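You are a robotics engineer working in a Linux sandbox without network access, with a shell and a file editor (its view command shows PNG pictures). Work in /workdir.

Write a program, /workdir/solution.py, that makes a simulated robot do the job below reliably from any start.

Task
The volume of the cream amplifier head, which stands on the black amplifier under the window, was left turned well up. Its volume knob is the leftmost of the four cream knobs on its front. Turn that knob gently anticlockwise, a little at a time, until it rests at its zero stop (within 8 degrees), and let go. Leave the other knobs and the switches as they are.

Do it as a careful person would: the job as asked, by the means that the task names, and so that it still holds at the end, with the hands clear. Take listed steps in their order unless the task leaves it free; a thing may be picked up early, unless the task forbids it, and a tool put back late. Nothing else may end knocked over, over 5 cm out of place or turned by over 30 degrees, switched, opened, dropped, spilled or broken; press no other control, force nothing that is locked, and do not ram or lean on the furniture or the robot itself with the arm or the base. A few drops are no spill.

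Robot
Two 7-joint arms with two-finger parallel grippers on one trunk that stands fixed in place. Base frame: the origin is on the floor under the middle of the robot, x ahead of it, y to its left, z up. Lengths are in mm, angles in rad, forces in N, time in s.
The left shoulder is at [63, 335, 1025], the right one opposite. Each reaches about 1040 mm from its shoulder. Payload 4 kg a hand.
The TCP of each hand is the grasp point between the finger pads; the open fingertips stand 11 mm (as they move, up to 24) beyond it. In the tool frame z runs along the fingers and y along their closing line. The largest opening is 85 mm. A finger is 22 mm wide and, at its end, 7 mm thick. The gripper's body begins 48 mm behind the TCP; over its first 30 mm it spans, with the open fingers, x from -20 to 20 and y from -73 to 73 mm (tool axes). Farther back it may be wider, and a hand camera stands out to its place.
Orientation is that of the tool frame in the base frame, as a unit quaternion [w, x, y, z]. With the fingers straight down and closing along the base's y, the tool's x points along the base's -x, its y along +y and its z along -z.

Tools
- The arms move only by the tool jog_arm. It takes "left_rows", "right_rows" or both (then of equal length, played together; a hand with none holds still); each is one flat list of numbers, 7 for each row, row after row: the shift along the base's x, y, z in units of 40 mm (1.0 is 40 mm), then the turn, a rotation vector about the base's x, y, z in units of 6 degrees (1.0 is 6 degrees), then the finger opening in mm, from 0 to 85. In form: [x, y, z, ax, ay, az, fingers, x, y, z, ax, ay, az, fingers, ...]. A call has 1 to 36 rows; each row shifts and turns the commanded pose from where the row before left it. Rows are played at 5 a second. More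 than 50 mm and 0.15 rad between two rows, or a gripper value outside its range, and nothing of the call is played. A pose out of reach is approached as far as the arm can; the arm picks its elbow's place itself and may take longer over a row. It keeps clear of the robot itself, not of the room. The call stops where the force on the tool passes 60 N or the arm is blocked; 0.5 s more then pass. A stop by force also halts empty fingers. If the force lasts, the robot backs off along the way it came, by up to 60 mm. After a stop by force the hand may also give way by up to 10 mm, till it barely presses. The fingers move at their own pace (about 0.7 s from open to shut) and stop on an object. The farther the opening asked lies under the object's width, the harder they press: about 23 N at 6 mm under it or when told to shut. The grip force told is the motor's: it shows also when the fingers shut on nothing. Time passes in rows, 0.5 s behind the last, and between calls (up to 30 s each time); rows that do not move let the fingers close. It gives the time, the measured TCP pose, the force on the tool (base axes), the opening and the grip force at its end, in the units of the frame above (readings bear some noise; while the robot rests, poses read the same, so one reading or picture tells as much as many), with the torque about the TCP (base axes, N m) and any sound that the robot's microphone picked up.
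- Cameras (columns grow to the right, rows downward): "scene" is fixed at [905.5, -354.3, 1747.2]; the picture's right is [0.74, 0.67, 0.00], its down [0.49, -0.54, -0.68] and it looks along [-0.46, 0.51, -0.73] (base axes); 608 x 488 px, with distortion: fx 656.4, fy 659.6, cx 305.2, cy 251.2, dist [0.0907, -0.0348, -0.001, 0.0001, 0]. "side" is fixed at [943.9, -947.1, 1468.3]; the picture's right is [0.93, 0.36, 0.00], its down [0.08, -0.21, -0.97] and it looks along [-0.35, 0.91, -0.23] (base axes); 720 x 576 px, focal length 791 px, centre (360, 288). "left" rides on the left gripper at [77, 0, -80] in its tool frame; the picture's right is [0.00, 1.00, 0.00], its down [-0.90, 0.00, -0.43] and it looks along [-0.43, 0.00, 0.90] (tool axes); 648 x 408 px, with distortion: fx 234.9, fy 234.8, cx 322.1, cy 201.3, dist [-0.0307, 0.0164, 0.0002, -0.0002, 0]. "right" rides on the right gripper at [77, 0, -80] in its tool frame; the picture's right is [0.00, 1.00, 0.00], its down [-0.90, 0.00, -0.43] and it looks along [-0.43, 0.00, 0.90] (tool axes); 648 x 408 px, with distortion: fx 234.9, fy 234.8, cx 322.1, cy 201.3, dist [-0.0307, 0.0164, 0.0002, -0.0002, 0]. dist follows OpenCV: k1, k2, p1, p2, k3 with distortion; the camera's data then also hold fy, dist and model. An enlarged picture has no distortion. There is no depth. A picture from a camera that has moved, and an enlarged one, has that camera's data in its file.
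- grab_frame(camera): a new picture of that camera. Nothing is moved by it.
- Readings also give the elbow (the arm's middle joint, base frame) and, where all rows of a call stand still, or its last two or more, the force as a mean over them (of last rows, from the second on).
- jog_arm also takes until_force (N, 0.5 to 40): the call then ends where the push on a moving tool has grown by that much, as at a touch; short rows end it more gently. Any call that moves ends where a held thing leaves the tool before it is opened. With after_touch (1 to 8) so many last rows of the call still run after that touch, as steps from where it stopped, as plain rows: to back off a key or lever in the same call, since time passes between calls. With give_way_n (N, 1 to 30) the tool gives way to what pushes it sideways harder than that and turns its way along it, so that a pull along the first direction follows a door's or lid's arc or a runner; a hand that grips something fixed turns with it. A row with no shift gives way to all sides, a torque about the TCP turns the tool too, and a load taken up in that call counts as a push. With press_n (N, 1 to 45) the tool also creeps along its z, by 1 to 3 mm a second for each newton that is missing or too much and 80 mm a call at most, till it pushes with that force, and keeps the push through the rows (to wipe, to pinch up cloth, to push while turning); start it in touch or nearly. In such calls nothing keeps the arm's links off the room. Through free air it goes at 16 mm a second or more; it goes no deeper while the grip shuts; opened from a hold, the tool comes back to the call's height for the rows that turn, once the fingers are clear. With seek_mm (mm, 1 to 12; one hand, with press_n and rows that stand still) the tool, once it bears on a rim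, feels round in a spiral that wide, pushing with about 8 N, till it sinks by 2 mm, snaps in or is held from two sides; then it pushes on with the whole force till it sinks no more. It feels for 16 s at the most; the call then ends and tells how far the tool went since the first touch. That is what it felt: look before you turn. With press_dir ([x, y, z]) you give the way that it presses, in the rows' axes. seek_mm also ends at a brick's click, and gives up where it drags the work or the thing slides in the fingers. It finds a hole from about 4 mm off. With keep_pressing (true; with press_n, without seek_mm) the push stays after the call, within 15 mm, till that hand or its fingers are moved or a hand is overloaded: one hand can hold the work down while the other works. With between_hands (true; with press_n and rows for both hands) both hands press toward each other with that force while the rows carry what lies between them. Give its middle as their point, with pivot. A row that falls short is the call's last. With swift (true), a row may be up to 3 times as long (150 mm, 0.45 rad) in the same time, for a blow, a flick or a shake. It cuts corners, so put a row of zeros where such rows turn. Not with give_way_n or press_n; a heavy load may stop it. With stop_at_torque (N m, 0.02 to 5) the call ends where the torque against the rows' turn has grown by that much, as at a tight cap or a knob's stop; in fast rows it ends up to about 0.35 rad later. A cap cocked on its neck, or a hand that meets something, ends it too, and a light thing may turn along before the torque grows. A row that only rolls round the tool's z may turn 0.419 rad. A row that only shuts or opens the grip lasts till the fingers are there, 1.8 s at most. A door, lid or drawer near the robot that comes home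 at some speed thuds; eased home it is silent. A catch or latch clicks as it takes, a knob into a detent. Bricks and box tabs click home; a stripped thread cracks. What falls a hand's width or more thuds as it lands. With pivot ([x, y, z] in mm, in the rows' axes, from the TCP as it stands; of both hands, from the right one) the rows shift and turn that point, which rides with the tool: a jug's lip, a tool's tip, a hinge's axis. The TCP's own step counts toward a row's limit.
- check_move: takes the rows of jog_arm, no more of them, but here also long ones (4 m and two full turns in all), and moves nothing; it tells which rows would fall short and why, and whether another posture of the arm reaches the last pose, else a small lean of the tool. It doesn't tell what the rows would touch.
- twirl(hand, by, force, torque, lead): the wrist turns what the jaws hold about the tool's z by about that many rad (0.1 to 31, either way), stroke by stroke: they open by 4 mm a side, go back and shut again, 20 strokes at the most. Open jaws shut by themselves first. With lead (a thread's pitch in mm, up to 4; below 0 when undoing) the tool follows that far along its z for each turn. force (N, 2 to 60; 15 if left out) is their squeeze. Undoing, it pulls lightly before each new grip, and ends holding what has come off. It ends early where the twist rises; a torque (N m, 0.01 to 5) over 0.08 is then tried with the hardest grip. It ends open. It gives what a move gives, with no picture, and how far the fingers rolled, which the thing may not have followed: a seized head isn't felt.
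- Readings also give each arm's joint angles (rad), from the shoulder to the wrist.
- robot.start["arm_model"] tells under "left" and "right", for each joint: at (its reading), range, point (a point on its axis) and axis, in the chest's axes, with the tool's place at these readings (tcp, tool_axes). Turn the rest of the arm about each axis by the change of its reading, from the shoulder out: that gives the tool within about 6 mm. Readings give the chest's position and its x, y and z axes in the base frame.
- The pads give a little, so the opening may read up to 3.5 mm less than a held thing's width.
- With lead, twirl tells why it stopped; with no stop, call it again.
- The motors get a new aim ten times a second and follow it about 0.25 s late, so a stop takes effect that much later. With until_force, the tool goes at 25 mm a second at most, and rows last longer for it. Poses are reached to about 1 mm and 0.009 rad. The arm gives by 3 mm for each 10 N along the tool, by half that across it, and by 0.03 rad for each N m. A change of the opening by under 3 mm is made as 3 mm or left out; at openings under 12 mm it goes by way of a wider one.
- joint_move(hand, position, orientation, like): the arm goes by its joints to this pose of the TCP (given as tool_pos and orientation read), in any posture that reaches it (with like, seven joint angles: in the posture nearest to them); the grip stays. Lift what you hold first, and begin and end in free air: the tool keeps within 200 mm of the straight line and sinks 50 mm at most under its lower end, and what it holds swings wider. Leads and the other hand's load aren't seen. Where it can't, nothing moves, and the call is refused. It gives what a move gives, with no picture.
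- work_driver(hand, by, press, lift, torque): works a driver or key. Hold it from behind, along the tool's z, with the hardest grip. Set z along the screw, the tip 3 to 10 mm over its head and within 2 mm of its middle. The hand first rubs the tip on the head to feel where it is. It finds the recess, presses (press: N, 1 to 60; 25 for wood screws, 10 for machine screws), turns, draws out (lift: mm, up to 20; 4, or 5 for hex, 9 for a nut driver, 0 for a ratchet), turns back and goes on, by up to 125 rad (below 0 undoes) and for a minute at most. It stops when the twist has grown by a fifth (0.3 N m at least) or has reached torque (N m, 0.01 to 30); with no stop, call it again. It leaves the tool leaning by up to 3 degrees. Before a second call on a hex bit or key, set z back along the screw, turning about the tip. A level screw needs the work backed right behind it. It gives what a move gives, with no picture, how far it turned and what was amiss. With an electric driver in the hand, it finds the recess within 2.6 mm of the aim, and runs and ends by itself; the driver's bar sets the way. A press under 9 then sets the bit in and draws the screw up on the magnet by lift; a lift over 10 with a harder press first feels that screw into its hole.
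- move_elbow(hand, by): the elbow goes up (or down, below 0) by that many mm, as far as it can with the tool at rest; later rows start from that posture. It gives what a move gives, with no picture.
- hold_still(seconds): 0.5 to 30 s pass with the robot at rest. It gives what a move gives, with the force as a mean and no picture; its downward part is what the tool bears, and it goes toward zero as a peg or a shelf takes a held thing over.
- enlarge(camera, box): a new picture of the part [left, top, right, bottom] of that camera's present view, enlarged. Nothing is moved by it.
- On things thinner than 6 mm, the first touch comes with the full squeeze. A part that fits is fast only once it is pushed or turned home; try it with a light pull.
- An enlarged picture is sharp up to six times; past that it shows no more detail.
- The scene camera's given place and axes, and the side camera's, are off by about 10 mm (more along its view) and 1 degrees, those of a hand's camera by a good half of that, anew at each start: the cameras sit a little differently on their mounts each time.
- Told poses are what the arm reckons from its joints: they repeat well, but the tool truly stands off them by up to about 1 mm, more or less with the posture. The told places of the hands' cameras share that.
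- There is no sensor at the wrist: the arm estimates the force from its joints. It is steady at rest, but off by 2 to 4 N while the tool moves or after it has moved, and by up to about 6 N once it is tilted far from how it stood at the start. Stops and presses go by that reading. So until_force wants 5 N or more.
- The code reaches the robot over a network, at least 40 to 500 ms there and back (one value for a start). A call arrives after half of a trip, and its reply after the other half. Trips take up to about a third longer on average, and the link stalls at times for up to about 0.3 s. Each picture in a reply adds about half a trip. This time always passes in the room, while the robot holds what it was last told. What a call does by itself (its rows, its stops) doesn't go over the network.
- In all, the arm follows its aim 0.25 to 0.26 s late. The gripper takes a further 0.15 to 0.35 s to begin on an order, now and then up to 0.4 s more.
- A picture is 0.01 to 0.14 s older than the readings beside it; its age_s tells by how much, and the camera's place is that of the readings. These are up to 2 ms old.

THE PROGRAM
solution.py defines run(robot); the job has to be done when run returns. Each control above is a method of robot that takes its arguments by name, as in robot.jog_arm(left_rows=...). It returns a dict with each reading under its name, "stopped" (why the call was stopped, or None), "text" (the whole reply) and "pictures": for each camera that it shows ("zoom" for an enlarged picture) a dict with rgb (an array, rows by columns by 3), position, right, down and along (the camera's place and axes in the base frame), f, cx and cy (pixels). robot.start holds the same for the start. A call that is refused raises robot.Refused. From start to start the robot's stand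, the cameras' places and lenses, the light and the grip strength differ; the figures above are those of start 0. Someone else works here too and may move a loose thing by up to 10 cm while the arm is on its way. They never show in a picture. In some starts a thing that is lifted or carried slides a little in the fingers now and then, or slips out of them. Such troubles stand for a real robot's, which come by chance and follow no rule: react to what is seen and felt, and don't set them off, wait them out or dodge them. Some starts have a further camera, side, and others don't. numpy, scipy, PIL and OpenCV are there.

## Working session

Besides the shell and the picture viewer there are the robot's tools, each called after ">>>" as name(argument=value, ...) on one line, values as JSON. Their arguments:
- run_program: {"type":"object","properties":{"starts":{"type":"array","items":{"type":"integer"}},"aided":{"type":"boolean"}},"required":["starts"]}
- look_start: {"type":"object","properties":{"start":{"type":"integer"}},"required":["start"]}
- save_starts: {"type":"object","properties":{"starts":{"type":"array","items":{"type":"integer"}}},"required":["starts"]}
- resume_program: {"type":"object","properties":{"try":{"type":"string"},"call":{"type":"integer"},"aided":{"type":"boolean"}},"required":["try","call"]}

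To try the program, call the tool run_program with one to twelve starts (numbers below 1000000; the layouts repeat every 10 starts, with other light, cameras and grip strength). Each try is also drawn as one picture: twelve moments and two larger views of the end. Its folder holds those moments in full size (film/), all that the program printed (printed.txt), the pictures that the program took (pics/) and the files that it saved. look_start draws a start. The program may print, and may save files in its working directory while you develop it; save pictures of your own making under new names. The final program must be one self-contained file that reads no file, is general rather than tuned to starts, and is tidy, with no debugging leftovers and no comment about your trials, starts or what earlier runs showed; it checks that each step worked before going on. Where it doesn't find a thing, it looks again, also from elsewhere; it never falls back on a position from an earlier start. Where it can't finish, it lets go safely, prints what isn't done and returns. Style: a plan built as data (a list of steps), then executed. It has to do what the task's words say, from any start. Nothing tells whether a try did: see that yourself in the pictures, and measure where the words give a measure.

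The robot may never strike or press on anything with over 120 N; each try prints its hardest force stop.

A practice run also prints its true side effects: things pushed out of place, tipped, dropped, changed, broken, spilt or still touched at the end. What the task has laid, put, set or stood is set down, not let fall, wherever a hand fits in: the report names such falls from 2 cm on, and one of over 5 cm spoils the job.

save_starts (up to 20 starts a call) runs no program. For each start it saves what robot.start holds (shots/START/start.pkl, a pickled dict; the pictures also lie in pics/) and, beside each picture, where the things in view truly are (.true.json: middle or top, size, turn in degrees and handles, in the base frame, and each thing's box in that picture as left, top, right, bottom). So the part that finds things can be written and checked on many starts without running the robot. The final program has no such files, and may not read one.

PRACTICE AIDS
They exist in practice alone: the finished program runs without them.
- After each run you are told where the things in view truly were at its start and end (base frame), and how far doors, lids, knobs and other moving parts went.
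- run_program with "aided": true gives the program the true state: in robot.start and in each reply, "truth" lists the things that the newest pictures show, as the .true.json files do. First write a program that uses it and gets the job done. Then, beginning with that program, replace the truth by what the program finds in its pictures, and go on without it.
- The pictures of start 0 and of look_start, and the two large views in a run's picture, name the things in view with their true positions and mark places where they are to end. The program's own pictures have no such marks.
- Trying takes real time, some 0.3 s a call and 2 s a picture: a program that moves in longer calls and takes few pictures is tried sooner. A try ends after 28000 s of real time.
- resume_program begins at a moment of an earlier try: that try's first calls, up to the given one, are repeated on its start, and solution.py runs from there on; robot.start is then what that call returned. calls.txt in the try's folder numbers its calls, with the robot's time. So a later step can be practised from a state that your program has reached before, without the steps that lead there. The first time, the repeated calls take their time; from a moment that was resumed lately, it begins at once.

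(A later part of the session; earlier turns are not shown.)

View /workdir/runs/002_start0/film.png

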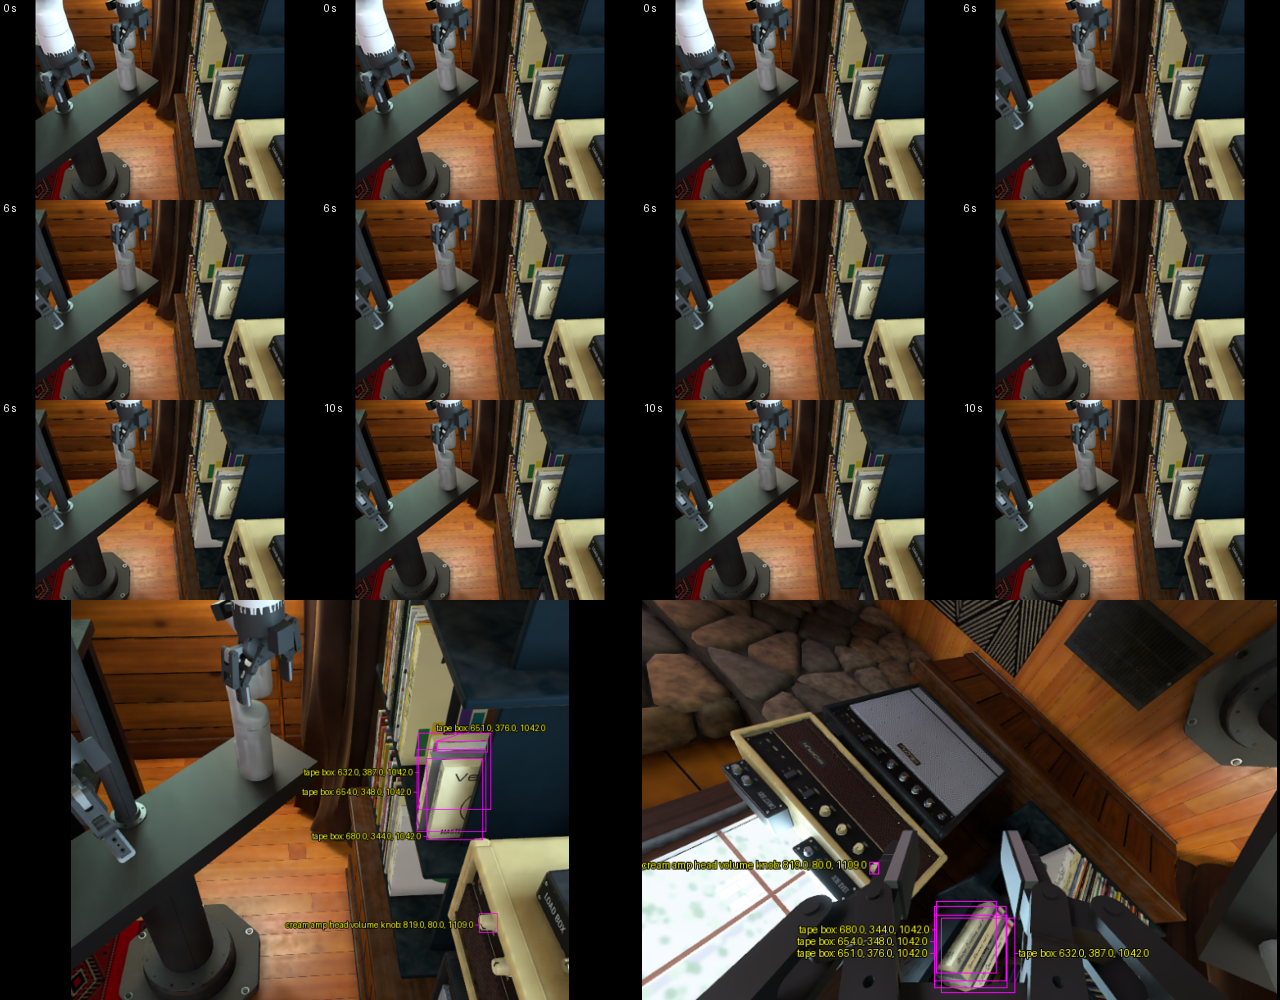

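```bash
cd /workdir; cat > kin.py <<'EOF'
import numpy as np, pickle
from scipy.spatial.transform import Rotation as Rot
from scipy.optimize import least_squares
s=pickle.load(open('shots/0/start.pkl','rb'))
M=s['arm_model']['right']; C=np.array(s['chest position'])
def fk(q, M=M):
    R=np.eye(3); t=np.zeros(3); pts=[]
    for i in range(7):
        p=np.array(M['point'][i]); a=np.array(M['axis'][i]); a=a/np.linalg.norm(a)
        pts.append(R@p+t+C)
        Ri=Rot.from_rotvec(a*(q[i]-M['at'][i])).as_matrix()
        t=R@(p-Ri@p)+t; R=R@Ri
    return R@np.array(M['tcp'])+t+C, R@np.array(M['tool_axes']).T, pts
def frame(yaw, pitch, roll):
    z = np.array([np.cos(yaw)*np.cos(pitch), np.sin(yaw)*np.cos(pitch), -np.sin(pitch)])
    y = np.array([np.sin(yaw), -np.cos(yaw), 0])
    x = np.cross(y, z)
    return Rot.from_matrix(np.c_[x, y, z]) * Rot.from_rotvec([0, 0, roll])
lo,hi=np.array(M['range']).T
def ik(p,R,q0,w=0.02):
    def f(q):
        a,B,_=fk(q)
        return np.r_[(a-p)/100,Rot.from_matrix(B@R.as_matrix().T).as_rotvec(),w*(q-q0)]
    q=np.clip(q0,lo+1e-3,hi-1e-3)
    r=least_squares(f,q,bounds=(lo,hi))
    return r.x,np.linalg.norm(r.fun[:6])
if __name__=='__main__':
    np.set_printoptions(precision=2,suppress=True,linewidth=150)
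    print(fk([-0.515, 0.806, -2.449, 1.651, 1.26, 2.049, 3.06])[:2])
    d=np.radians
    q0=np.array(M['at'])
    rng=np.random.default_rng(0)
    ax=np.array([.7071,.7071,0])
    for k in ([819,80,1109],[783,-27,1109]):
      for back in (10,100,200):
        print('knob',k,back)
        seen=[]
        for tr in range(25):
            qq=q0 if tr==0 else rng.uniform(lo,hi)*0.8
            q,e=ik(np.array(k)-back*ax,frame(d(45),0,0),qq,0.002)
            pts=fk(q)[2]
            if e<1e-3 and pts[3][2]>1100 and q[1]>0: print(tr,q,'elbow',pts[3].round(),'wrist',pts[5].round())
EOF
python3 kin.py
```

```text
(array([ 422.35, -207.82, 1225.26]), array([[-0.14, -0.81,  0.57],
       [-0.97,  0.22,  0.07],
       [-0.18, -0.55, -0.82]]))
knob [819, 80, 1109] 10
0 [ 0.4   0.85  0.13  1.39 -2.49  0.83  2.55] elbow [ 353. -210. 1302.] wrist [ 593. -146. 1109.]
1 [-0.14  1.11 -1.02  1.36  0.49 -0.41  0.43] elbow [ 429. -391. 1218.] wrist [ 593. -146. 1109.]
2 [-0.05  1.   -0.76  1.36 -2.52  0.51 -3.05] elbow [ 410. -354. 1257.] wrist [ 593. -146. 1109.]
5 [ 0.91  1.2   1.31  1.41 -2.8   1.2   1.77] elbow [ 310.  -25. 1171.] wrist [ 593. -146. 1109.]
7 [ 0.41  0.85  0.15  1.39  0.66 -0.83 -0.6 ] elbow [ 353. -209. 1302.] wrist [ 593. -146. 1109.]
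8 [ 0.48  0.86  0.28  1.39  0.64 -0.88 -0.68] elbow [ 346. -187. 1299.] wrist [ 593. -146. 1109.]
10 [ 0.62  0.9   0.54  1.4   0.59 -0.96 -0.83] elbow [ 333. -143. 1285.] wrist [ 593. -146. 1109.]
11 [-0.13  1.09 -0.98  1.36  0.52 -0.42  0.38] elbow [ 426. -386. 1224.] wrist [ 593. -146. 1109.]
13 [ 0.59  0.88  0.48  1.4  -2.54  0.94  2.35] elbow [ 336. -153. 1289.] wrist [ 593. -146. 1109.]
16 [-0.22  1.36 -1.47  1.36  3.05  0.34 -1.72] elbow [ 458. -430. 1118.] wrist [ 593. -146. 1109.]
20 [ 0.1   0.9  -0.43  1.37  0.68 -0.63 -0.22] elbow [ 387. -303. 1288.] wrist [ 593. -146. 1109.]
21 [ 0.94  1.31  1.49  1.41  0.26 -1.25 -1.53] elbow [ 311.   -8. 1127.] wrist [ 593. -146. 1109.]
22 [ 0.75  0.97  0.81  1.4   0.53 -1.05 -1.  ] elbow [ 321.  -99. 1260.] wrist [ 593. -146. 1109.]
23 [ 0.73  0.96  0.78  1.4   0.53 -1.04 -0.98] elbow [ 322. -103. 1263.] wrist [ 593. -146. 1109.]
knob [819, 80, 1109] 100
0 [ 0.38  0.72  0.21  1.71 -2.48  1.03  2.6 ] elbow [ 319. -231. 1342.] wrist [ 529. -209. 1109.]
1 [-0.42  1.4  -1.59  1.67 -0.17 -0.47  1.57] elbow [ 433. -509. 1103.] wrist [ 529. -209. 1109.]
2 [ 0.88  0.98  1.11  1.72  0.49 -1.37 -1.09] elbow [ 292.  -65. 1256.] wrist [ 529. -210. 1109.]
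3 [ 0.59  0.76  0.54  1.71 -2.52  1.15  2.42] elbow [ 306. -172. 1327.] wrist [ 529. -209. 1109.]
4 [-0.18  0.85 -0.72  1.68  0.63 -0.69  0.05] elbow [ 367. -393. 1306.] wrist [ 530. -210. 1109.]
9 [ 0.26  0.71  0.02  1.7   0.67 -0.97 -0.44] elbow [ 327. -264. 1343.] wrist [ 530. -210. 1109.]
11 [-0.41  1.21 -1.35  1.67  0.17 -0.46  1.01] elbow [ 416. -495. 1178.] wrist [ 529. -210. 1109.]
12 [ 0.81  0.89  0.94  1.72  0.54 -1.3  -0.97] elbow [ 295.  -97. 1285.] wrist [ 530. -210. 1109.]
14 [ 0.12  0.73 -0.2   1.69  0.68 -0.89 -0.32] elbow [ 337. -302. 1340.] wrist [ 530. -210. 1109.]
15 [ 0.14  0.72 -0.17  1.69  0.68 -0.9  -0.34] elbow [ 336. -297. 1341.] wrist [ 530. -210. 1109.]
16 [ 0.91  1.04  1.21  1.73 -2.7   1.41  1.96] elbow [ 291.  -46. 1232.] wrist [ 529. -209. 1109.]
18 [-0.41  1.26 -1.41  1.67 -3.05  0.46 -2.  ] elbow [ 420. -500. 1161.] wrist [ 529. -210. 1109.]
19 [-0.42  1.29 -1.45  1.67  0.03 -0.46  1.24] elbow [ 424. -503. 1147.] wrist [ 529. -210. 1109.]
20 [ 0.49  0.73  0.37  1.71 -2.5   1.09  2.52] elbow [ 312. -202. 1336.] wrist [ 529. -209. 1109.]
22 [-0.29  0.95 -0.94  1.68  0.55 -0.6   0.28] elbow [ 383. -433. 1274.] wrist [ 530. -210. 1109.]
knob [819, 80, 1109] 200
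0 [ 0.32  0.6   0.28  2.   -2.41  1.24  2.65] elbow [ 287. -261. 1372.] wrist [ 459. -280. 1109.]
1 [-0.64  1.24 -1.48  1.96 -3.05  0.53 -1.98] elbow [ 370. -576. 1167.] wrist [ 459. -280. 1109.]
8 [-0.14  0.63 -0.38  1.98  0.74 -1.   -0.2 ] elbow [ 303. -371. 1366.] wrist [ 459. -280. 1109.]
9 [ 0.84  0.87  1.13  2.01  0.6  -1.61 -0.96] elbow [ 284.  -95. 1293.] wrist [ 459. -280. 1109.]
15 [ 0.47  0.63  0.5   2.   -2.42  1.32  2.55] elbow [ 284. -222. 1364.] wrist [ 459. -280. 1109.]
16 [-0.25  0.67 -0.53  1.97  0.73 -0.93 -0.11] elbow [ 308. -400. 1358.] wrist [ 459. -280. 1109.]
18 [-0.64  1.35 -1.6   1.96  3.03  0.53 -1.69] elbow [ 381. -585. 1121.] wrist [ 459. -280. 1109.]
22 [-0.2   0.65 -0.45  1.98  0.74 -0.97 -0.16] elbow [ 305. -385. 1363.] wrist [ 459. -280. 1109.]
23 [-0.18  0.64 -0.43  1.98  0.74 -0.97 -0.17] elbow [ 304. -380. 1364.] wrist [ 459. -280. 1109.]
knob [783, -27, 1109] 10
0 [ 0.25  0.74  0.16  1.64 -2.37  1.04  2.55] elbow [ 338. -265. 1334.] wrist [ 557. -253. 1109.]
4 [-0.49  1.3  -1.44  1.6   0.14 -0.32  1.14] elbow [ 411. -529. 1144.] wrist [ 557. -253. 1109.]
6 [ 0.05  0.75 -0.16  1.63  0.81 -0.91 -0.44] elbow [ 347. -321. 1333.] wrist [ 557. -253. 1109.]
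7 [ 0.02  0.76 -0.22  1.62  0.82 -0.89 -0.41] elbow [ 349. -330. 1331.] wrist [ 557. -253. 1109.]
8 [-0.49  1.28 -1.42  1.6   0.19 -0.32  1.07] elbow [ 410. -528. 1151.] wrist [ 557. -253. 1109.]
9 [-0.49  1.38 -1.55  1.6  -0.11 -0.32  1.49] elbow [ 418. -535. 1110.] wrist [ 557. -253. 1109.]
10 [-0.44  1.1  -1.15  1.61  0.62 -0.42  0.41] elbow [ 393. -496. 1222.] wrist [ 557. -253. 1109.]
12 [ 0.34  0.75  0.31  1.64  0.75 -1.1  -0.67] elbow [ 334. -238. 1330.] wrist [ 557. -253. 1109.]
14 [-0.49  1.39 -1.56  1.6  -0.13 -0.32  1.51] elbow [ 418. -535. 1108.] wrist [ 557. -253. 1109.]
15 [-0.36  0.97 -0.92  1.61 -2.37  0.55 -3.05] elbow [ 379. -457. 1268.] wrist [ 557. -253. 1109.]
18 [-0.49  1.38 -1.55  1.6  -0.11 -0.32  1.49] elbow [ 418. -535. 1110.] wrist [ 557. -253. 1109.]
19 [-0.49  1.34 -1.5   1.6   0.   -0.32  1.33] elbow [ 415. -533. 1126.] wrist [ 557. -253. 1109.]
21 [ 0.72  0.95  1.02  1.65  0.56 -1.39 -1.06] elbow [ 325. -107. 1264.] wrist [ 557. -253. 1109.]
22 [-0.07  0.78 -0.36  1.62  0.83 -0.83 -0.34] elbow [ 353. -355. 1325.] wrist [ 557. -253. 1109.]
knob [783, -27, 1109] 100
0 [ 0.19  0.64  0.23  1.89 -2.3   1.23  2.59] elbow [ 309. -288. 1362.] wrist [ 493. -316. 1109.]
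3 [ 0.82  1.34  1.66  1.91  0.24 -1.88 -1.58] elbow [ 349.  -37. 1114.] wrist [ 493. -317. 1109.]
4 [-0.64  1.01 -1.16  1.86  0.71 -0.52  0.33] elbow [ 338. -549. 1253.] wrist [ 494. -317. 1109.]
6 [-0.58  0.91 -1.    1.86  0.81 -0.63  0.12] elbow [ 330. -517. 1288.] wrist [ 494. -317. 1109.]
7 [ 0.81  1.14  1.44  1.91  0.43 -1.8  -1.31] elbow [ 334.  -59. 1194.] wrist [ 493. -317. 1109.]
8 [-0.15  0.66 -0.26  1.87  0.88 -1.02 -0.35] elbow [ 312. -374. 1359.] wrist [ 494. -317. 1109.]
10 [-0.53  0.85 -0.9   1.86  0.84 -0.69  0.02] elbow [ 326. -496. 1306.] wrist [ 494. -317. 1109.]
13 [ 0.05  0.63  0.04  1.88  0.86 -1.15 -0.48] elbow [ 309. -322. 1364.] wrist [ 494. -317. 1109.]
15 [-0.57  0.9  -0.98  1.86  0.82 -0.64  0.1 ] elbow [ 329. -513. 1292.] wrist [ 494. -317. 1109.]
19 [ 0.79  1.06  1.34  1.91 -2.64  1.76  1.93] elbow [ 329.  -75. 1224.] wrist [ 493. -316. 1109.]
22 [ 0.2   0.64  0.25  1.89  0.84 -1.23 -0.56] elbow [ 309. -285. 1361.] wrist [ 494. -317. 1109.]
knob [783, -27, 1109] 200
0 [ 0.08  0.55  0.32  2.11 -2.16  1.43  2.63] elbow [ 282. -319. 1382.] wrist [ 423. -387. 1109.]
1 [-0.47  0.59 -0.43  2.09 -2.12  1.09  2.86] elbow [ 265. -441. 1375.] wrist [ 423. -387. 1109.]
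2 [ 0.37  0.64  0.75  2.12  0.92 -1.63 -0.66] elbow [ 299. -245. 1360.] wrist [ 423. -387. 1109.]
4 [-0.9   0.95 -1.2   2.08  0.88 -0.59  0.2 ] elbow [ 263. -602. 1274.] wrist [ 423. -387. 1109.]
6 [ 0.55  0.77  1.06  2.13 -2.3   1.81  2.33] elbow [ 318. -183. 1323.] wrist [ 423. -387. 1109.]
7 [ 0.63  0.89  1.24  2.13 -2.38  1.94  2.2 ] elbow [ 332. -144. 1286.] wrist [ 423. -387. 1109.]
10 [ 0.67  1.01  1.39  2.13  0.66 -2.04 -1.09] elbow [ 347. -114. 1245.] wrist [ 423. -387. 1109.]
11 [ 0.63  0.88  1.23  2.13  0.76 -1.93 -0.94] elbow [ 332. -145. 1287.] wrist [ 423. -387. 1109.]
14 [-0.96  1.29 -1.56  2.07 -2.97  0.34 -2.01] elbow [ 282. -666. 1148.] wrist [ 423. -387. 1109.]
15 [ 0.15  0.56  0.42  2.11 -2.17  1.47  2.6 ] elbow [ 286. -302. 1379.] wrist [ 423. -387. 1109.]
16 [-0.86  0.87 -1.09  2.08 -2.2   0.67 -3.05] elbow [ 261. -578. 1300.] wrist [ 423. -387. 1109.]
17 [-0.1   0.54  0.08  2.1   1.   -1.32 -0.44] elbow [ 276. -357. 1385.] wrist [ 423. -387. 1109.]
18 [-0.14  0.54  0.02  2.1   1.   -1.3  -0.42] elbow [ 274. -367. 1385.] wrist [ 423. -387. 1109.]
19 [-0.42  0.58 -0.35  2.09  1.02 -1.13 -0.31] elbow [ 266. -427. 1379.] wrist [ 423. -387. 1109.]
20 [-0.4   0.57 -0.33  2.09  1.02 -1.14 -0.32] elbow [ 266. -424. 1379.] wrist [ 423. -387. 1109.]
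21 [ 0.68  1.01  1.39  2.13 -2.49  2.04  2.06] elbow [ 347. -114. 1245.] wrist [ 423. -387. 1109.]
23 [-0.95  1.12 -1.39  2.08 -2.51  0.43 -2.57] elbow [ 271. -642. 1213.] wrist [ 423. -387. 1109.]
24 [ 0.13  0.56  0.4   2.11  0.97 -1.46 -0.53] elbow [ 285. -306. 1380.] wrist [ 423. -387. 1109.]
```

```bash
cd /workdir; cat > tmp/path.py <<'EOF'
import sys; sys.path.insert(0,'.')
from kin import *
np.set_printoptions(precision=2,suppress=True,linewidth=150)
d=np.radians
like=np.array([-0.1,0.4,0.0,2.1,0.8,-1.3,-0.4])
for p,yaw,pitch in (([560,-260,1200],25,0),([520,-250,1220],25,0),([520,-250,1250],20,10),([500,-280,1220],30,0),([480,-250,1250],20,0)):
    q1,e=ik(np.array(p),frame(d(yaw),d(pitch),0),like,0.004)
    print(p,yaw,pitch,q1,e,'elbow',fk(q1)[2][3].round(),'wrist',fk(q1)[2][5].round())
    for st in (0,1,5,7):
        s=pickle.load(open(f'shots/{st}/start.pkl','rb'))
        q0=np.array(s['right_joint angles'])
        P=np.array([fk(q0+(q1-q0)*t)[0] for t in np.linspace(0,1,21)])
        clear=(772-P[:,0]-P[:,1])/1.414
        i=clear.argmin()
        print('   ',st,q0,'min clear',clear.min().round(),P[i].round(),'zmin',P[:,2].min().round())
EOF
python3 tmp/path.py
```

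```text
[560, -260, 1200] 25 0 [-0.2   0.07  0.08  2.39  0.84 -1.08 -0.49] 1.2101691724718822e-05 elbow [  88. -341. 1444.] wrist [ 280. -391. 1200.]
    0 [ 0.61  0.17 -0.03  1.11  0.01  1.86  2.5 ] min clear 275.0 [ 623. -239. 1159.] zmin 1159.0
    1 [ 1.87 -0.21  1.1   1.37  0.2   1.86  2.42] min clear 299.0 [ 622. -273. 1192.] zmin 1189.0
    5 [ 1.44 -0.12  0.85  1.38  0.09  1.84  2.58] min clear 315.0 [ 625. -299. 1179.] zmin 1171.0
    7 [ 0.5   0.05 -0.    1.14  0.    1.96  2.63] min clear 316.0 [ 645. -320. 1182.] zmin 1180.0
[520, -250, 1220] 25 0 [-0.2  -0.08  0.08  2.45  0.88 -1.01 -0.57] 1.8842326739835414e-05 elbow [  25. -328. 1444.] wrist [ 240. -381. 1220.]
    0 [ 0.61  0.17 -0.03  1.11  0.01  1.86  2.5 ] min clear 295.0 [ 585. -231. 1175.] zmin 1175.0
    1 [ 1.87 -0.21  1.1   1.37  0.2   1.86  2.42] min clear 330.0 [ 593. -288. 1211.] zmin 1190.0
    5 [ 1.44 -0.12  0.85  1.38  0.09  1.84  2.58] min clear 344.0 [ 584. -299. 1205.] zmin 1176.0
    7 [ 0.5   0.05 -0.    1.14  0.    1.96  2.63] min clear 343.0 [ 611. -324. 1208.] zmin 1197.0
[520, -250, 1250] 20 10 [-0.14 -0.27  0.01  2.26  1.18 -0.53 -1.04] 7.274059573603454e-05 elbow [ -52. -320. 1430.] wrist [ 234. -354. 1304.]
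    0 [ 0.61  0.17 -0.03  1.11  0.01  1.86  2.5 ] min clear 330.0 [ 538. -232. 1216.] zmin 1205.0
    1 [ 1.87 -0.21  1.1   1.37  0.2   1.86  2.42] min clear 355.0 [ 520. -250. 1250.] zmin 1204.0
    5 [ 1.44 -0.12  0.85  1.38  0.09  1.84  2.58] min clear 355.0 [ 520. -250. 1250.] zmin 1199.0
    7 [ 0.5   0.05 -0.    1.14  0.    1.96  2.63] min clear 355.0 [ 520. -250. 1250.] zmin 1232.0
[500, -280, 1220] 30 0 [-0.33 -0.05  0.22  2.42  1.2  -1.22 -0.7 ] 2.117714198091714e-05 elbow [  40. -329. 1445.] wrist [ 232. -435. 1220.]
    0 [ 0.61  0.17 -0.03  1.11  0.01  1.86  2.5 ] min clear 309.0 [ 568. -233. 1188.] zmin 1187.0
    1 [ 1.87 -0.21  1.1   1.37  0.2   1.86  2.42] min clear 360.0 [ 612. -350. 1237.] zmin 1199.0
    5 [ 1.44 -0.12  0.85  1.38  0.09  1.84  2.58] min clear 378.0 [ 588. -351. 1220.] zmin 1189.0
    7 [ 0.5   0.05 -0.    1.14  0.    1.96  2.63] min clear 377.0 [ 564. -325. 1216.] zmin 1214.0
[480, -250, 1250] 20 0 [-0.18 -0.31  0.02  2.47  0.83 -0.78 -0.66] 3.125863126841708e-05 elbow [ -68. -312. 1425.] wrist [ 189. -356. 1250.]
    0 [ 0.61  0.17 -0.03  1.11  0.01  1.86  2.5 ] min clear 319.0 [ 530. -210. 1194.] zmin 1192.0
    1 [ 1.87 -0.21  1.1   1.37  0.2   1.86  2.42] min clear 369.0 [ 546. -296. 1220.] zmin 1189.0
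    5 [ 1.44 -0.12  0.85  1.38  0.09  1.84  2.58] min clear 382.0 [ 513. -282. 1248.] zmin 1182.0
    7 [ 0.5   0.05 -0.    1.14  0.    1.96  2.63] min clear 376.0 [ 552. -312. 1222.] zmin 1215.0
```

```bash
cd /workdir; cat > solution.py <<'EOF'
import numpy as np, pickle
from scipy.spatial.transform import Rotation as Rot

def pose(r, hand='right'):
    q = r[hand+'_orientation']
    return np.array(r[hand+'_tool_pos'], float), Rot.from_quat([q[1], q[2], q[3], q[0]])

def frame(yaw, pitch, roll):
    z = np.array([np.cos(yaw)*np.cos(pitch), np.sin(yaw)*np.cos(pitch), -np.sin(pitch)])
    y = np.array([np.sin(yaw), -np.cos(yaw), 0])
    x = np.cross(y, z)
    return Rot.from_matrix(np.c_[x, y, z]) * Rot.from_rotvec([0, 0, roll])

def rows(p0, R0, p1, R1, grip, step=35, turn=0.13):
    d = p1 - p0; rv = (R1 * R0.inv()).as_rotvec()
    n = int(max(1, np.ceil(np.linalg.norm(d)/step), np.ceil(np.linalg.norm(rv)/turn)))
    return [float(v) for v in list(d/n/40) + list(np.degrees(rv)/n/6) + [grip]] * n

def show(r):
    print('\n'.join(l for l in r['text'].split('\n') if not l.startswith(('left','chest'))))

def run(robot):
    r = robot.start
    log = []
    def go(p, R, grip=85):
        nonlocal r
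        p0, R0 = pose(r)
        rw = rows(p0, R0, np.array(p, float), R, grip)
        r = robot.jog_arm(right_rows=rw)
        show(r)
        log.append(r)
    def pic(box=None):
        x = robot.enlarge(camera='right', box=box) if box else robot.grab_frame(camera='right')
        log.append(x); show(x); print(list(x))
    t = [x for x in r['truth'] if 'volume' in x['name']][0]
    k = np.array(t['centre']); ax = np.array(t['axis']); ax /= np.linalg.norm(ax)
    d = np.radians
    q = frame(d(25), 0, 0).as_quat()
    r = robot.joint_move(hand='right', position=[560, -260, 1200], orientation=[q[3], q[0], q[1], q[2]], like=[-0.2, 0.1, 0.1, 2.4, 0.85, -1.1, -0.5])
    show(r); log.append(r)
    pic()
    pic([162, 0, 486, 204])
    go(k - 150*ax, frame(d(45), d(0), 0))
    pic()
    pic([242, 90, 566, 294])
    go(k - 60*ax, frame(d(45), d(0), 0), 45)
    pic()
    pic([268, 180, 376, 248])
    go(k - 35*ax, frame(d(45), d(0), 0), 45)
    pic()
    pic([241, 190, 403, 292])
    go(k - 60*ax + [0,0,-60], frame(d(45), d(-15), 0), 85)
    pic()
    pic([241, 120, 403, 222])
    pickle.dump(log, open('log.pkl', 'wb'))
EOF
```

```text
(no output)
```

>>> run_program(starts=[0], aided=true)

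```text
start 0: the program ran to its end; ended at 18 s after 15 calls; force stops 0; side effects: none; picture: runs/003_start0/film.png
truly, at the start (base frame, mm): cream amp head volume knob middle [819.0, 80.0, 1109.0], turned to 210.0 degrees (shut 0.0, open 270.0); turntable speed knob middle [525.0, 306.0, 1542.0], turned to 0.0 degrees (shut 0.0, open 60.0); tape box middle [654.0, 348.0, 1042.0], turned -45.0 degrees; tape box middle [632.0, 387.0, 1042.0], turned -45.0 degrees; tape box middle [651.0, 376.0, 1042.0], turned -45.0 degrees; tape box middle [680.0, 344.0, 1042.0], turned -45.0 degrees
truly, at the end (base frame, mm): cream amp head volume knob middle [819.0, 80.0, 1109.0], turned to 210.0 degrees (shut 0.0, open 270.0); cream amp head treble knob middle [863.0, 35.0, 1109.0], turned to 135.0 degrees (shut 0.0, open 270.0); cream amp head bass knob middle [907.0, -9.0, 1109.0], turned to 135.0 degrees (shut 0.0, open 270.0); seat amp volume knob middle [843.0, 42.0, 876.0], turned to -0.0 degrees (shut 0.0, open 270.0); load box load knob middle [925.0, 44.0, 1184.0], turned to 135.0 degrees (shut 0.0, open 270.0); cream amp head reverb knob middle [951.0, -53.0, 1109.0], turned to -0.0 degrees (shut 0.0, open 270.0); seat amp treble knob middle [882.0, 2.0, 876.0], turned to 135.0 degrees (shut 0.0, open 270.0); load box level knob middle [957.0, 17.0, 1184.0], turned to 135.0 degrees (shut 0.0, open 270.0); load box middle [955.0, 106.0, 1179.0], turned -41.0 degrees; seat amp bass knob middle [922.0, -38.0, 876.0], turned to 135.0 degrees (shut 0.0, open 270.0); cream amp head standby switch middle [999.0, -94.0, 1110.0], turned to -7.0 degrees (shut -7.0, open 7.0); seat amp reverb knob middle [962.0, -78.0, 876.0], turned to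 -0.0 degrees (shut 0.0, open 270.0); tape box middle [680.0, 344.0, 1042.0], turned -45.0 degrees; seat amp standby switch middle [1005.0, -114.0, 877.0], turned to -7.0 degrees (shut -7.0, open 7.0); tape box middle [654.0, 348.0, 1042.0], turned -45.0 degrees; tape box middle [651.0, 376.0, 1042.0], turned -45.0 degrees
truly, parts that move: cream amp head volume knob turns from 0 (shut) to 270 (open) degrees: 210 at the start, 210 to 210 on the way, 210 at the end; turntable speed knob turns from 0 (shut) to 60 (open) degrees: 0 at the start, 0 to 0 on the way, 0 at the end; cream amp head treble knob turns from 0 (shut) to 270 (open) degrees: 135 at the start, 135 to 135 on the way, 135 at the end; cream amp head bass knob turns from 0 (shut) to 270 (open) degrees: 135 at the start, 135 to 135 on the way, 135 at the end; load box load knob turns from 0 (shut) to 270 (open) degrees: 135 at the start, 135 to 135 on the way, 135 at the end; cream amp head reverb knob turns from 0 (shut) to 270 (open) degrees: -0 at the start, -0 to -0 on the way, -0 at the end; load box level knob turns from 0 (shut) to 270 (open) degrees: 135 at the start, 135 to 135 on the way, 135 at the end; seat amp volume knob turns from 0 (shut) to 270 (open) degrees: -0 at the start, -0 to -0 on the way, -0 at the end
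 'truth', 'pictures']
1.97 times; it has an f, cx and cy of its own
['stopped', 'text', '1.97 times; it has an f, cx and cy of its own', 'truth', 'pictures']
time: 12.5
right_tool_pos: [713.2, -25.6, 1109.1]
right_orientation: [-0.272, 0.653, 0.272, 0.653]
right_wrist_force: [-4.0, -1.0, -0.1]
right_ft_torque: [-0.08, -0.29, -0.47]
right_grip_width: 85.2
right_grip_force: 0.0
right_joint angles: [0.106, 0.656, -0.122, 1.843, 0.714, -1.009, -0.342]
right_elbow: [314.9, -307.9, 1359.0]
right joints allow a turn about the tool's z of: [6.283, -5.934]
taken
['stopped', 'text', 'taken', 'truth', 'pictures']
1.97 times; it has an f, cx and cy of its own
['stopped', 'text', '1.97 times; it has an f, cx and cy of its own', 'truth', 'pictures']
time: 14.4
right_tool_pos: [776.6, 36.6, 1109.0]
right_orientation: [-0.271, 0.653, 0.271, 0.653]
right_wrist_force: [-4.3, -0.7, -1.2]
right_ft_torque: [0.02, -0.34, -0.45]
right_grip_width: 45.2
right_grip_force: 0.1
right_joint angles: [0.215, 0.777, -0.117, 1.562, 0.674, -0.846, -0.393]
right_elbow: [348.8, -272.2, 1324.9]
right joints allow a turn about the tool's z of: [6.283, -5.934]
taken
['stopped', 'text', 'taken', 'truth', 'pictures']
5.99 times; it has an f, cx and cy of its own
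['stopped', 'text', '5.99 times; it has an f, cx and cy of its own', 'truth', 'pictures']
time: 15.8
right_tool_pos: [794.7, 54.7, 1108.6]
right_orientation: [-0.271, 0.653, 0.271, 0.653]
right_wrist_force: [-4.1, 1.0, 0.7]
right_ft_torque: [-0.18, -0.07, -0.57]
right_grip_width: 45.2
right_grip_force: 0.1
right_joint angles: [0.237, 0.817, -0.122, 1.473, 0.674, -0.794, -0.408]
right_elbow: [358.9, -262.9, 1313.1]
right joints allow a turn about the tool's z of: [6.283, -5.76]
taken
['stopped', 'text', 'taken', 'truth', 'pictures']
3.97 times; it has an f, cx and cy of its own
['stopped', 'text', '3.97 times; it has an f, cx and cy of its own', 'truth', 'pictures']
time: 17.8
right_tool_pos: [775.9, 37.7, 1049.3]
right_orientation: [-0.303, 0.564, 0.228, 0.734]
right_wrist_force: [-3.5, 2.5, -0.5]
right_ft_torque: [0.05, -0.09, -0.75]
right_grip_width: 85.2
right_grip_force: 0.1
right_joint angles: [0.22, 1.051, -0.141, 1.546, 0.522, -1.295, -0.166]
right_elbow: [417.1, -256.1, 1235.0]
right joints allow a turn about the tool's z of: [5.934, -5.236]
taken
['stopped', 'text', 'taken', 'truth', 'pictures']
3.97 times; it has an f, cx and cy of its own
['stopped', 'text', '3.97 times; it has an f, cx and cy of its own', 'truth', 'pictures']
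```

```bash
cd /workdir; ls runs/003_start0/pics; python3 -c "
import cv2,glob,numpy as np
f=sorted(x for x in glob.glob('runs/003_start0/pics/*.png') if '000_' not in x)
ims=[]
for x in f:
    im=cv2.imread(x); print(x,im.shape); c=np.zeros((408,648,3),np.uint8); c[:im.shape[0],:im.shape[1]]=im[:408,:648]; ims.append(c)
cv2.imwrite('tmp/a.png',np.vstack([np.hstack(ims[i:i+2]) for i in range(0,len(ims),2)]))
"; head -20 runs/003_start0/printed.txt
```

```text
000_left.json
000_left.png
000_right.json
000_right.png
000_scene.json
000_scene.png
000_side.json
000_side.png
003_right.json
003_right.png
004_zoom.json
004_zoom.png
006_right.json
006_right.png
007_zoom.json
007_zoom.png
009_right.json
009_right.png
011_zoom.json
011_zoom.png
013_right.json
013_right.png
014_zoom.json
014_zoom.png
016_right.json
016_right.png
017_zoom.json
017_zoom.png
runs/003_start0/pics/003_right.png (408, 648, 3)
runs/003_start0/pics/004_zoom.png (411, 648, 3)
runs/003_start0/pics/006_right.png (408, 648, 3)
runs/003_start0/pics/007_zoom.png (411, 648, 3)
runs/003_start0/pics/009_right.png (408, 648, 3)
runs/003_start0/pics/011_zoom.png (411, 648, 3)
runs/003_start0/pics/013_right.png (408, 648, 3)
runs/003_start0/pics/014_zoom.png (411, 648, 3)
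runs/003_start0/pics/016_right.png (408, 648, 3)
runs/003_start0/pics/017_zoom.png (411, 648, 3)
time: 9.5
right_tool_pos: [559.7, -259.4, 1199.8]
right_orientation: [-0.152, 0.69, 0.153, 0.69]
right_wrist_force: [-4.6, 0.2, -0.1]
right_ft_torque: [-0.02, -0.16, -0.47]
right_grip_width: 85.2
right_grip_force: 0.0
right_joint angles: [-0.271, 0.072, 0.003, 2.391, 0.834, -1.077, -0.482]
right_elbow: [88.1, -343.1, 1444.0]
taken
['stopped', 'text', 'taken', 'truth', 'pictures']
1.97 times; it has an f, cx and cy of its own
['stopped', 'text', '1.97 times; it has an f, cx and cy of its own', 'truth', 'pictures']
time: 12.5
right_tool_pos: [713.2, -25.6, 1109.1]
right_orientation: [-0.272, 0.653, 0.272, 0.653]
right_wrist_force: [-4.0, -1.0, -0.1]
right_ft_torque: [-0.08, -0.29, -0.47]
right_grip_width: 85.2
right_grip_force: 0.0
```

View /workdir/tmp/a.png

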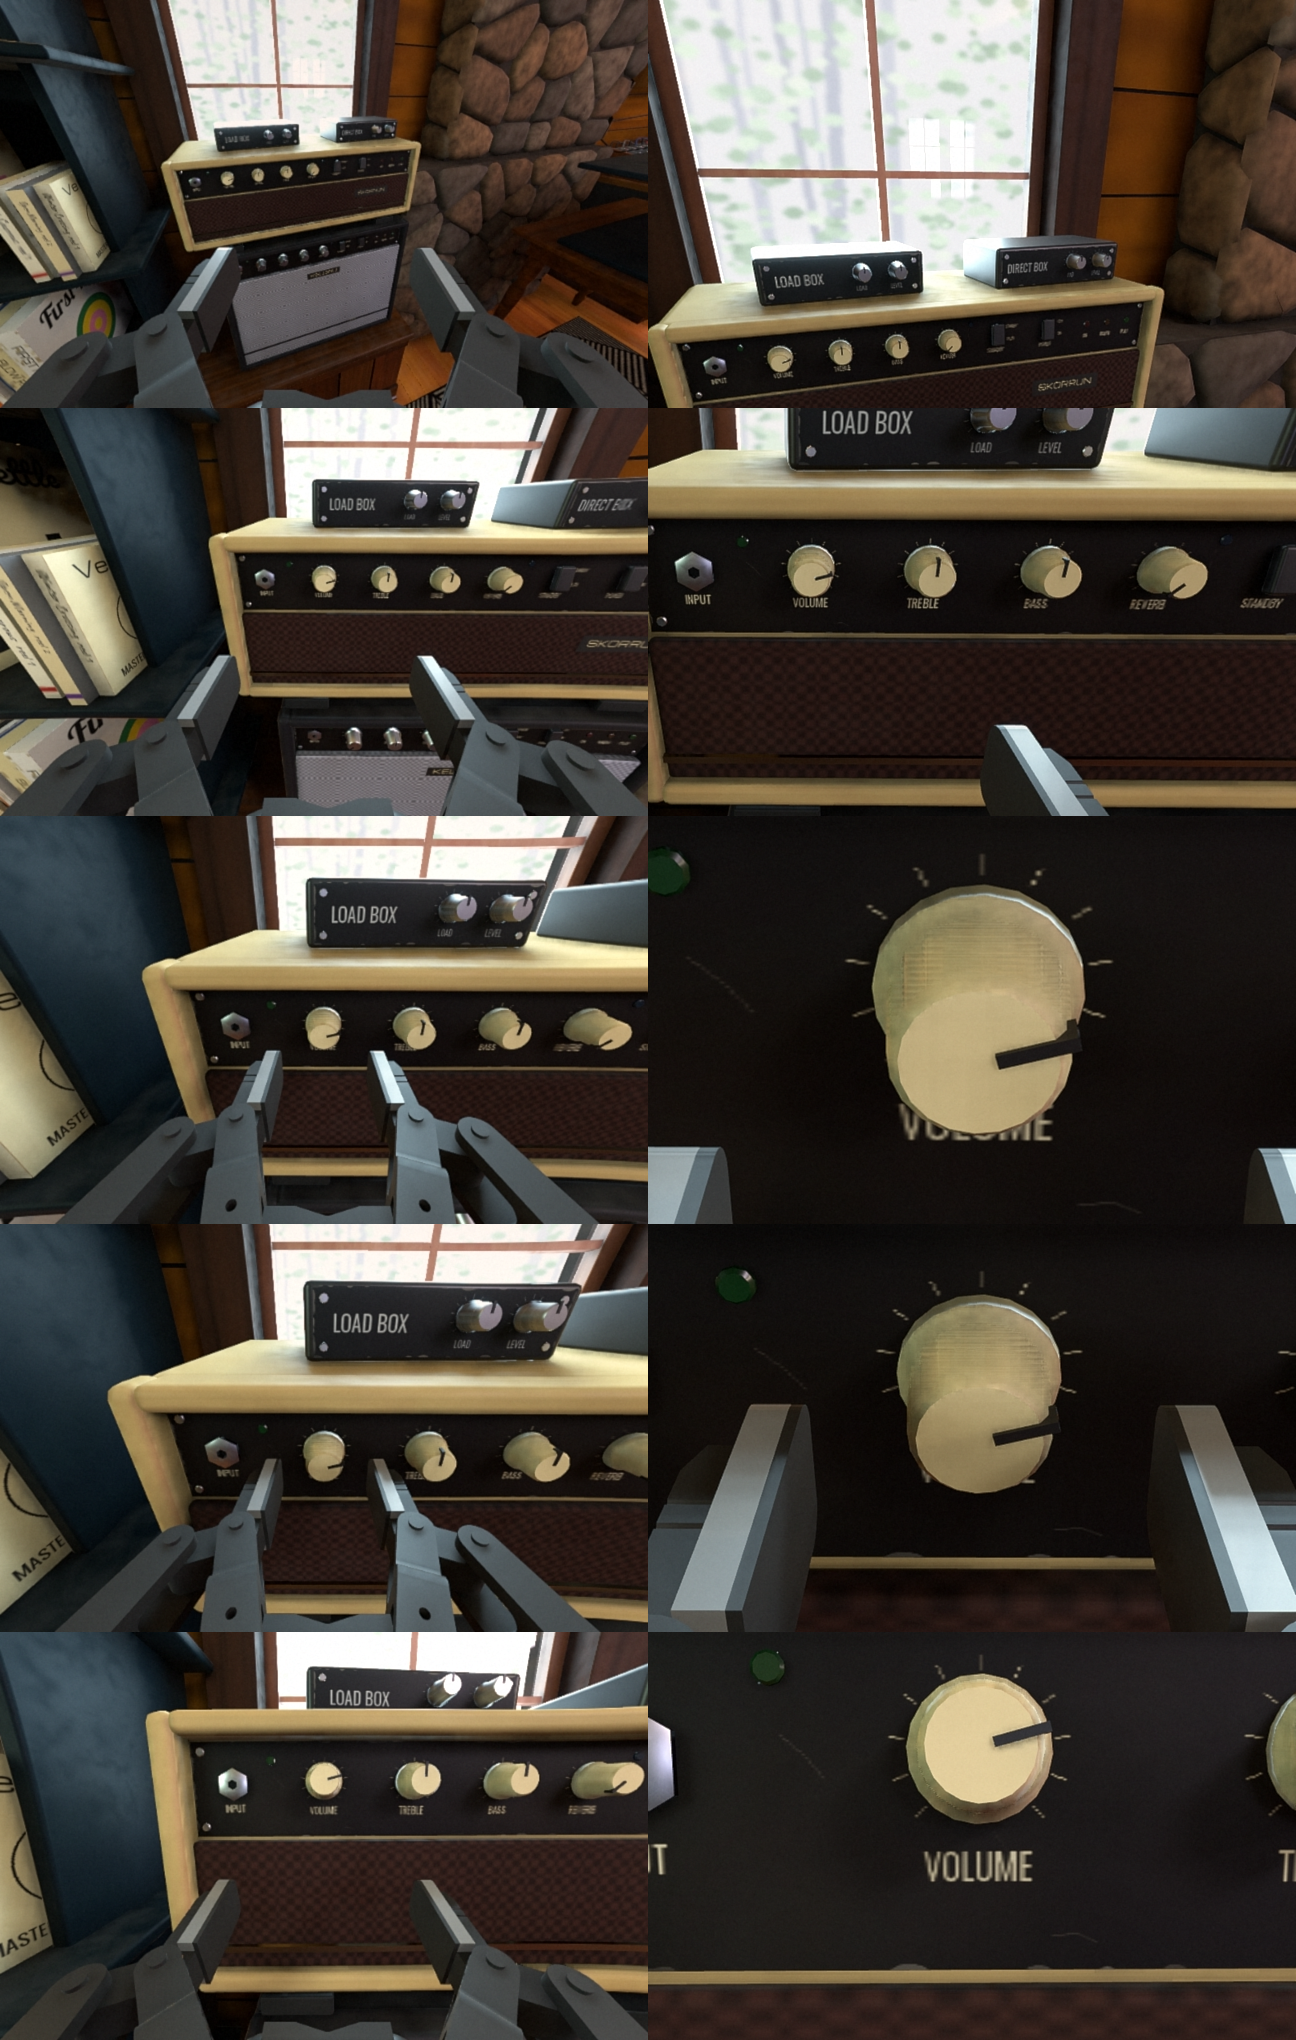

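```bash
cd /workdir; cat > solution.py <<'EOF'
import numpy as np, pickle
from scipy.spatial.transform import Rotation as Rot

def pose(r, hand='right'):
    q = r[hand+'_orientation']
    return np.array(r[hand+'_tool_pos'], float), Rot.from_quat([q[1], q[2], q[3], q[0]])

def frame(yaw, pitch, roll):
    yaw, pitch, roll = np.radians([yaw, pitch, roll])
    z = np.array([np.cos(yaw)*np.cos(pitch), np.sin(yaw)*np.cos(pitch), -np.sin(pitch)])
    y = np.array([np.sin(yaw), -np.cos(yaw), 0])
    x = np.cross(y, z)
    return Rot.from_matrix(np.c_[x, y, z]) * Rot.from_rotvec([0, 0, roll])

def rows(p0, R0, p1, R1, grip, step=35, turn=0.13):
    d = p1 - p0; rv = (R1 * R0.inv()).as_rotvec()
    n = int(max(1, np.ceil(np.linalg.norm(d)/step), np.ceil(np.linalg.norm(rv)/turn)))
    return [float(v) for v in list(d/n/40) + list(np.degrees(rv)/n/6) + [grip]] * n + [0,0,0,0,0,0,grip]

def run(robot):
    r = robot.start
    log = []
    def go(p, R, grip=85):
        nonlocal r
        p0, R0 = pose(r)
        rw = rows(p0, R0, np.array(p, float), R, grip)
        r = robot.jog_arm(right_rows=rw)
        p1, R1 = pose(r)
        print(r['time'], r['stopped'], np.round(p1-p,1), round((R1*R.inv()).magnitude(),4), r['right_joint angles'], r['right_elbow'])
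    def pic(name, at=None, w=108):
        if at is None:
            x = robot.grab_frame(camera='right')
        else:
            p0, R0 = pose(r)
            c = R0.inv().apply(at - p0) - [77, 0, -80]
            z = c @ [-.43, 0, .9]
            u = 322 + 235*c[1]/z; v = 201 + 235*(c @ [-.9, 0, -.43])/z
            h = w*408/648
            x = robot.enlarge(camera='right', box=[int(u-w/2), int(v-h/2), int(u+w/2), int(v+h/2)])
        log.append((name, r, x))
    t = [x for x in r['truth'] if 'volume' in x['name']][0]
    k = np.array(t['pivot']); ax = np.array(t['axis']); ax /= np.linalg.norm(ax)
    right = np.array([ax[1], -ax[0], 0]); up = np.array([0, 0, 1.])
    q = frame(25, 0, 0).as_quat()
    r = robot.joint_move(hand='right', position=[560, -260, 1200], orientation=[q[3], q[0], q[1], q[2]], like=[-0.2, 0.1, 0.1, 2.4, 0.85, -1.1, -0.5])
    print(r['time'], r['stopped'], r['right_joint angles'])
    pic('s1')
    go([570, -220, 1100], frame(25, 0, 0))
    pic('s2')
    go(k - 150*ax + 60*right - 60*up, frame(45, 0, 0))
    pic('row'); pic('rowz', k + 94*right, 300)
    go(k - 80*ax - 77*up, frame(45, 0, 0))
    pic('front', k - 10*ax)
    go(k - 80*ax, frame(45, 0, 0))
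    pic('r0', k - 10*ax)
    go(k - 80*ax, frame(45, 0, 80))
    pic('r+', k - 10*ax)
    go(k - 80*ax, frame(45, 0, -80))
    pic('r-', k - 10*ax)
    for name, yaw, pitch in (('yl', 25, 0), ('yr', 65, 0), ('up', 45, -25)):
        R = frame(yaw, pitch, 0)
        go(k - R.apply([30, 0, 90]), R)
        pic(name, k - 10*ax)
    pickle.dump((t, log), open('log.pkl', 'wb'))
EOF
```

```text
(no output)
```

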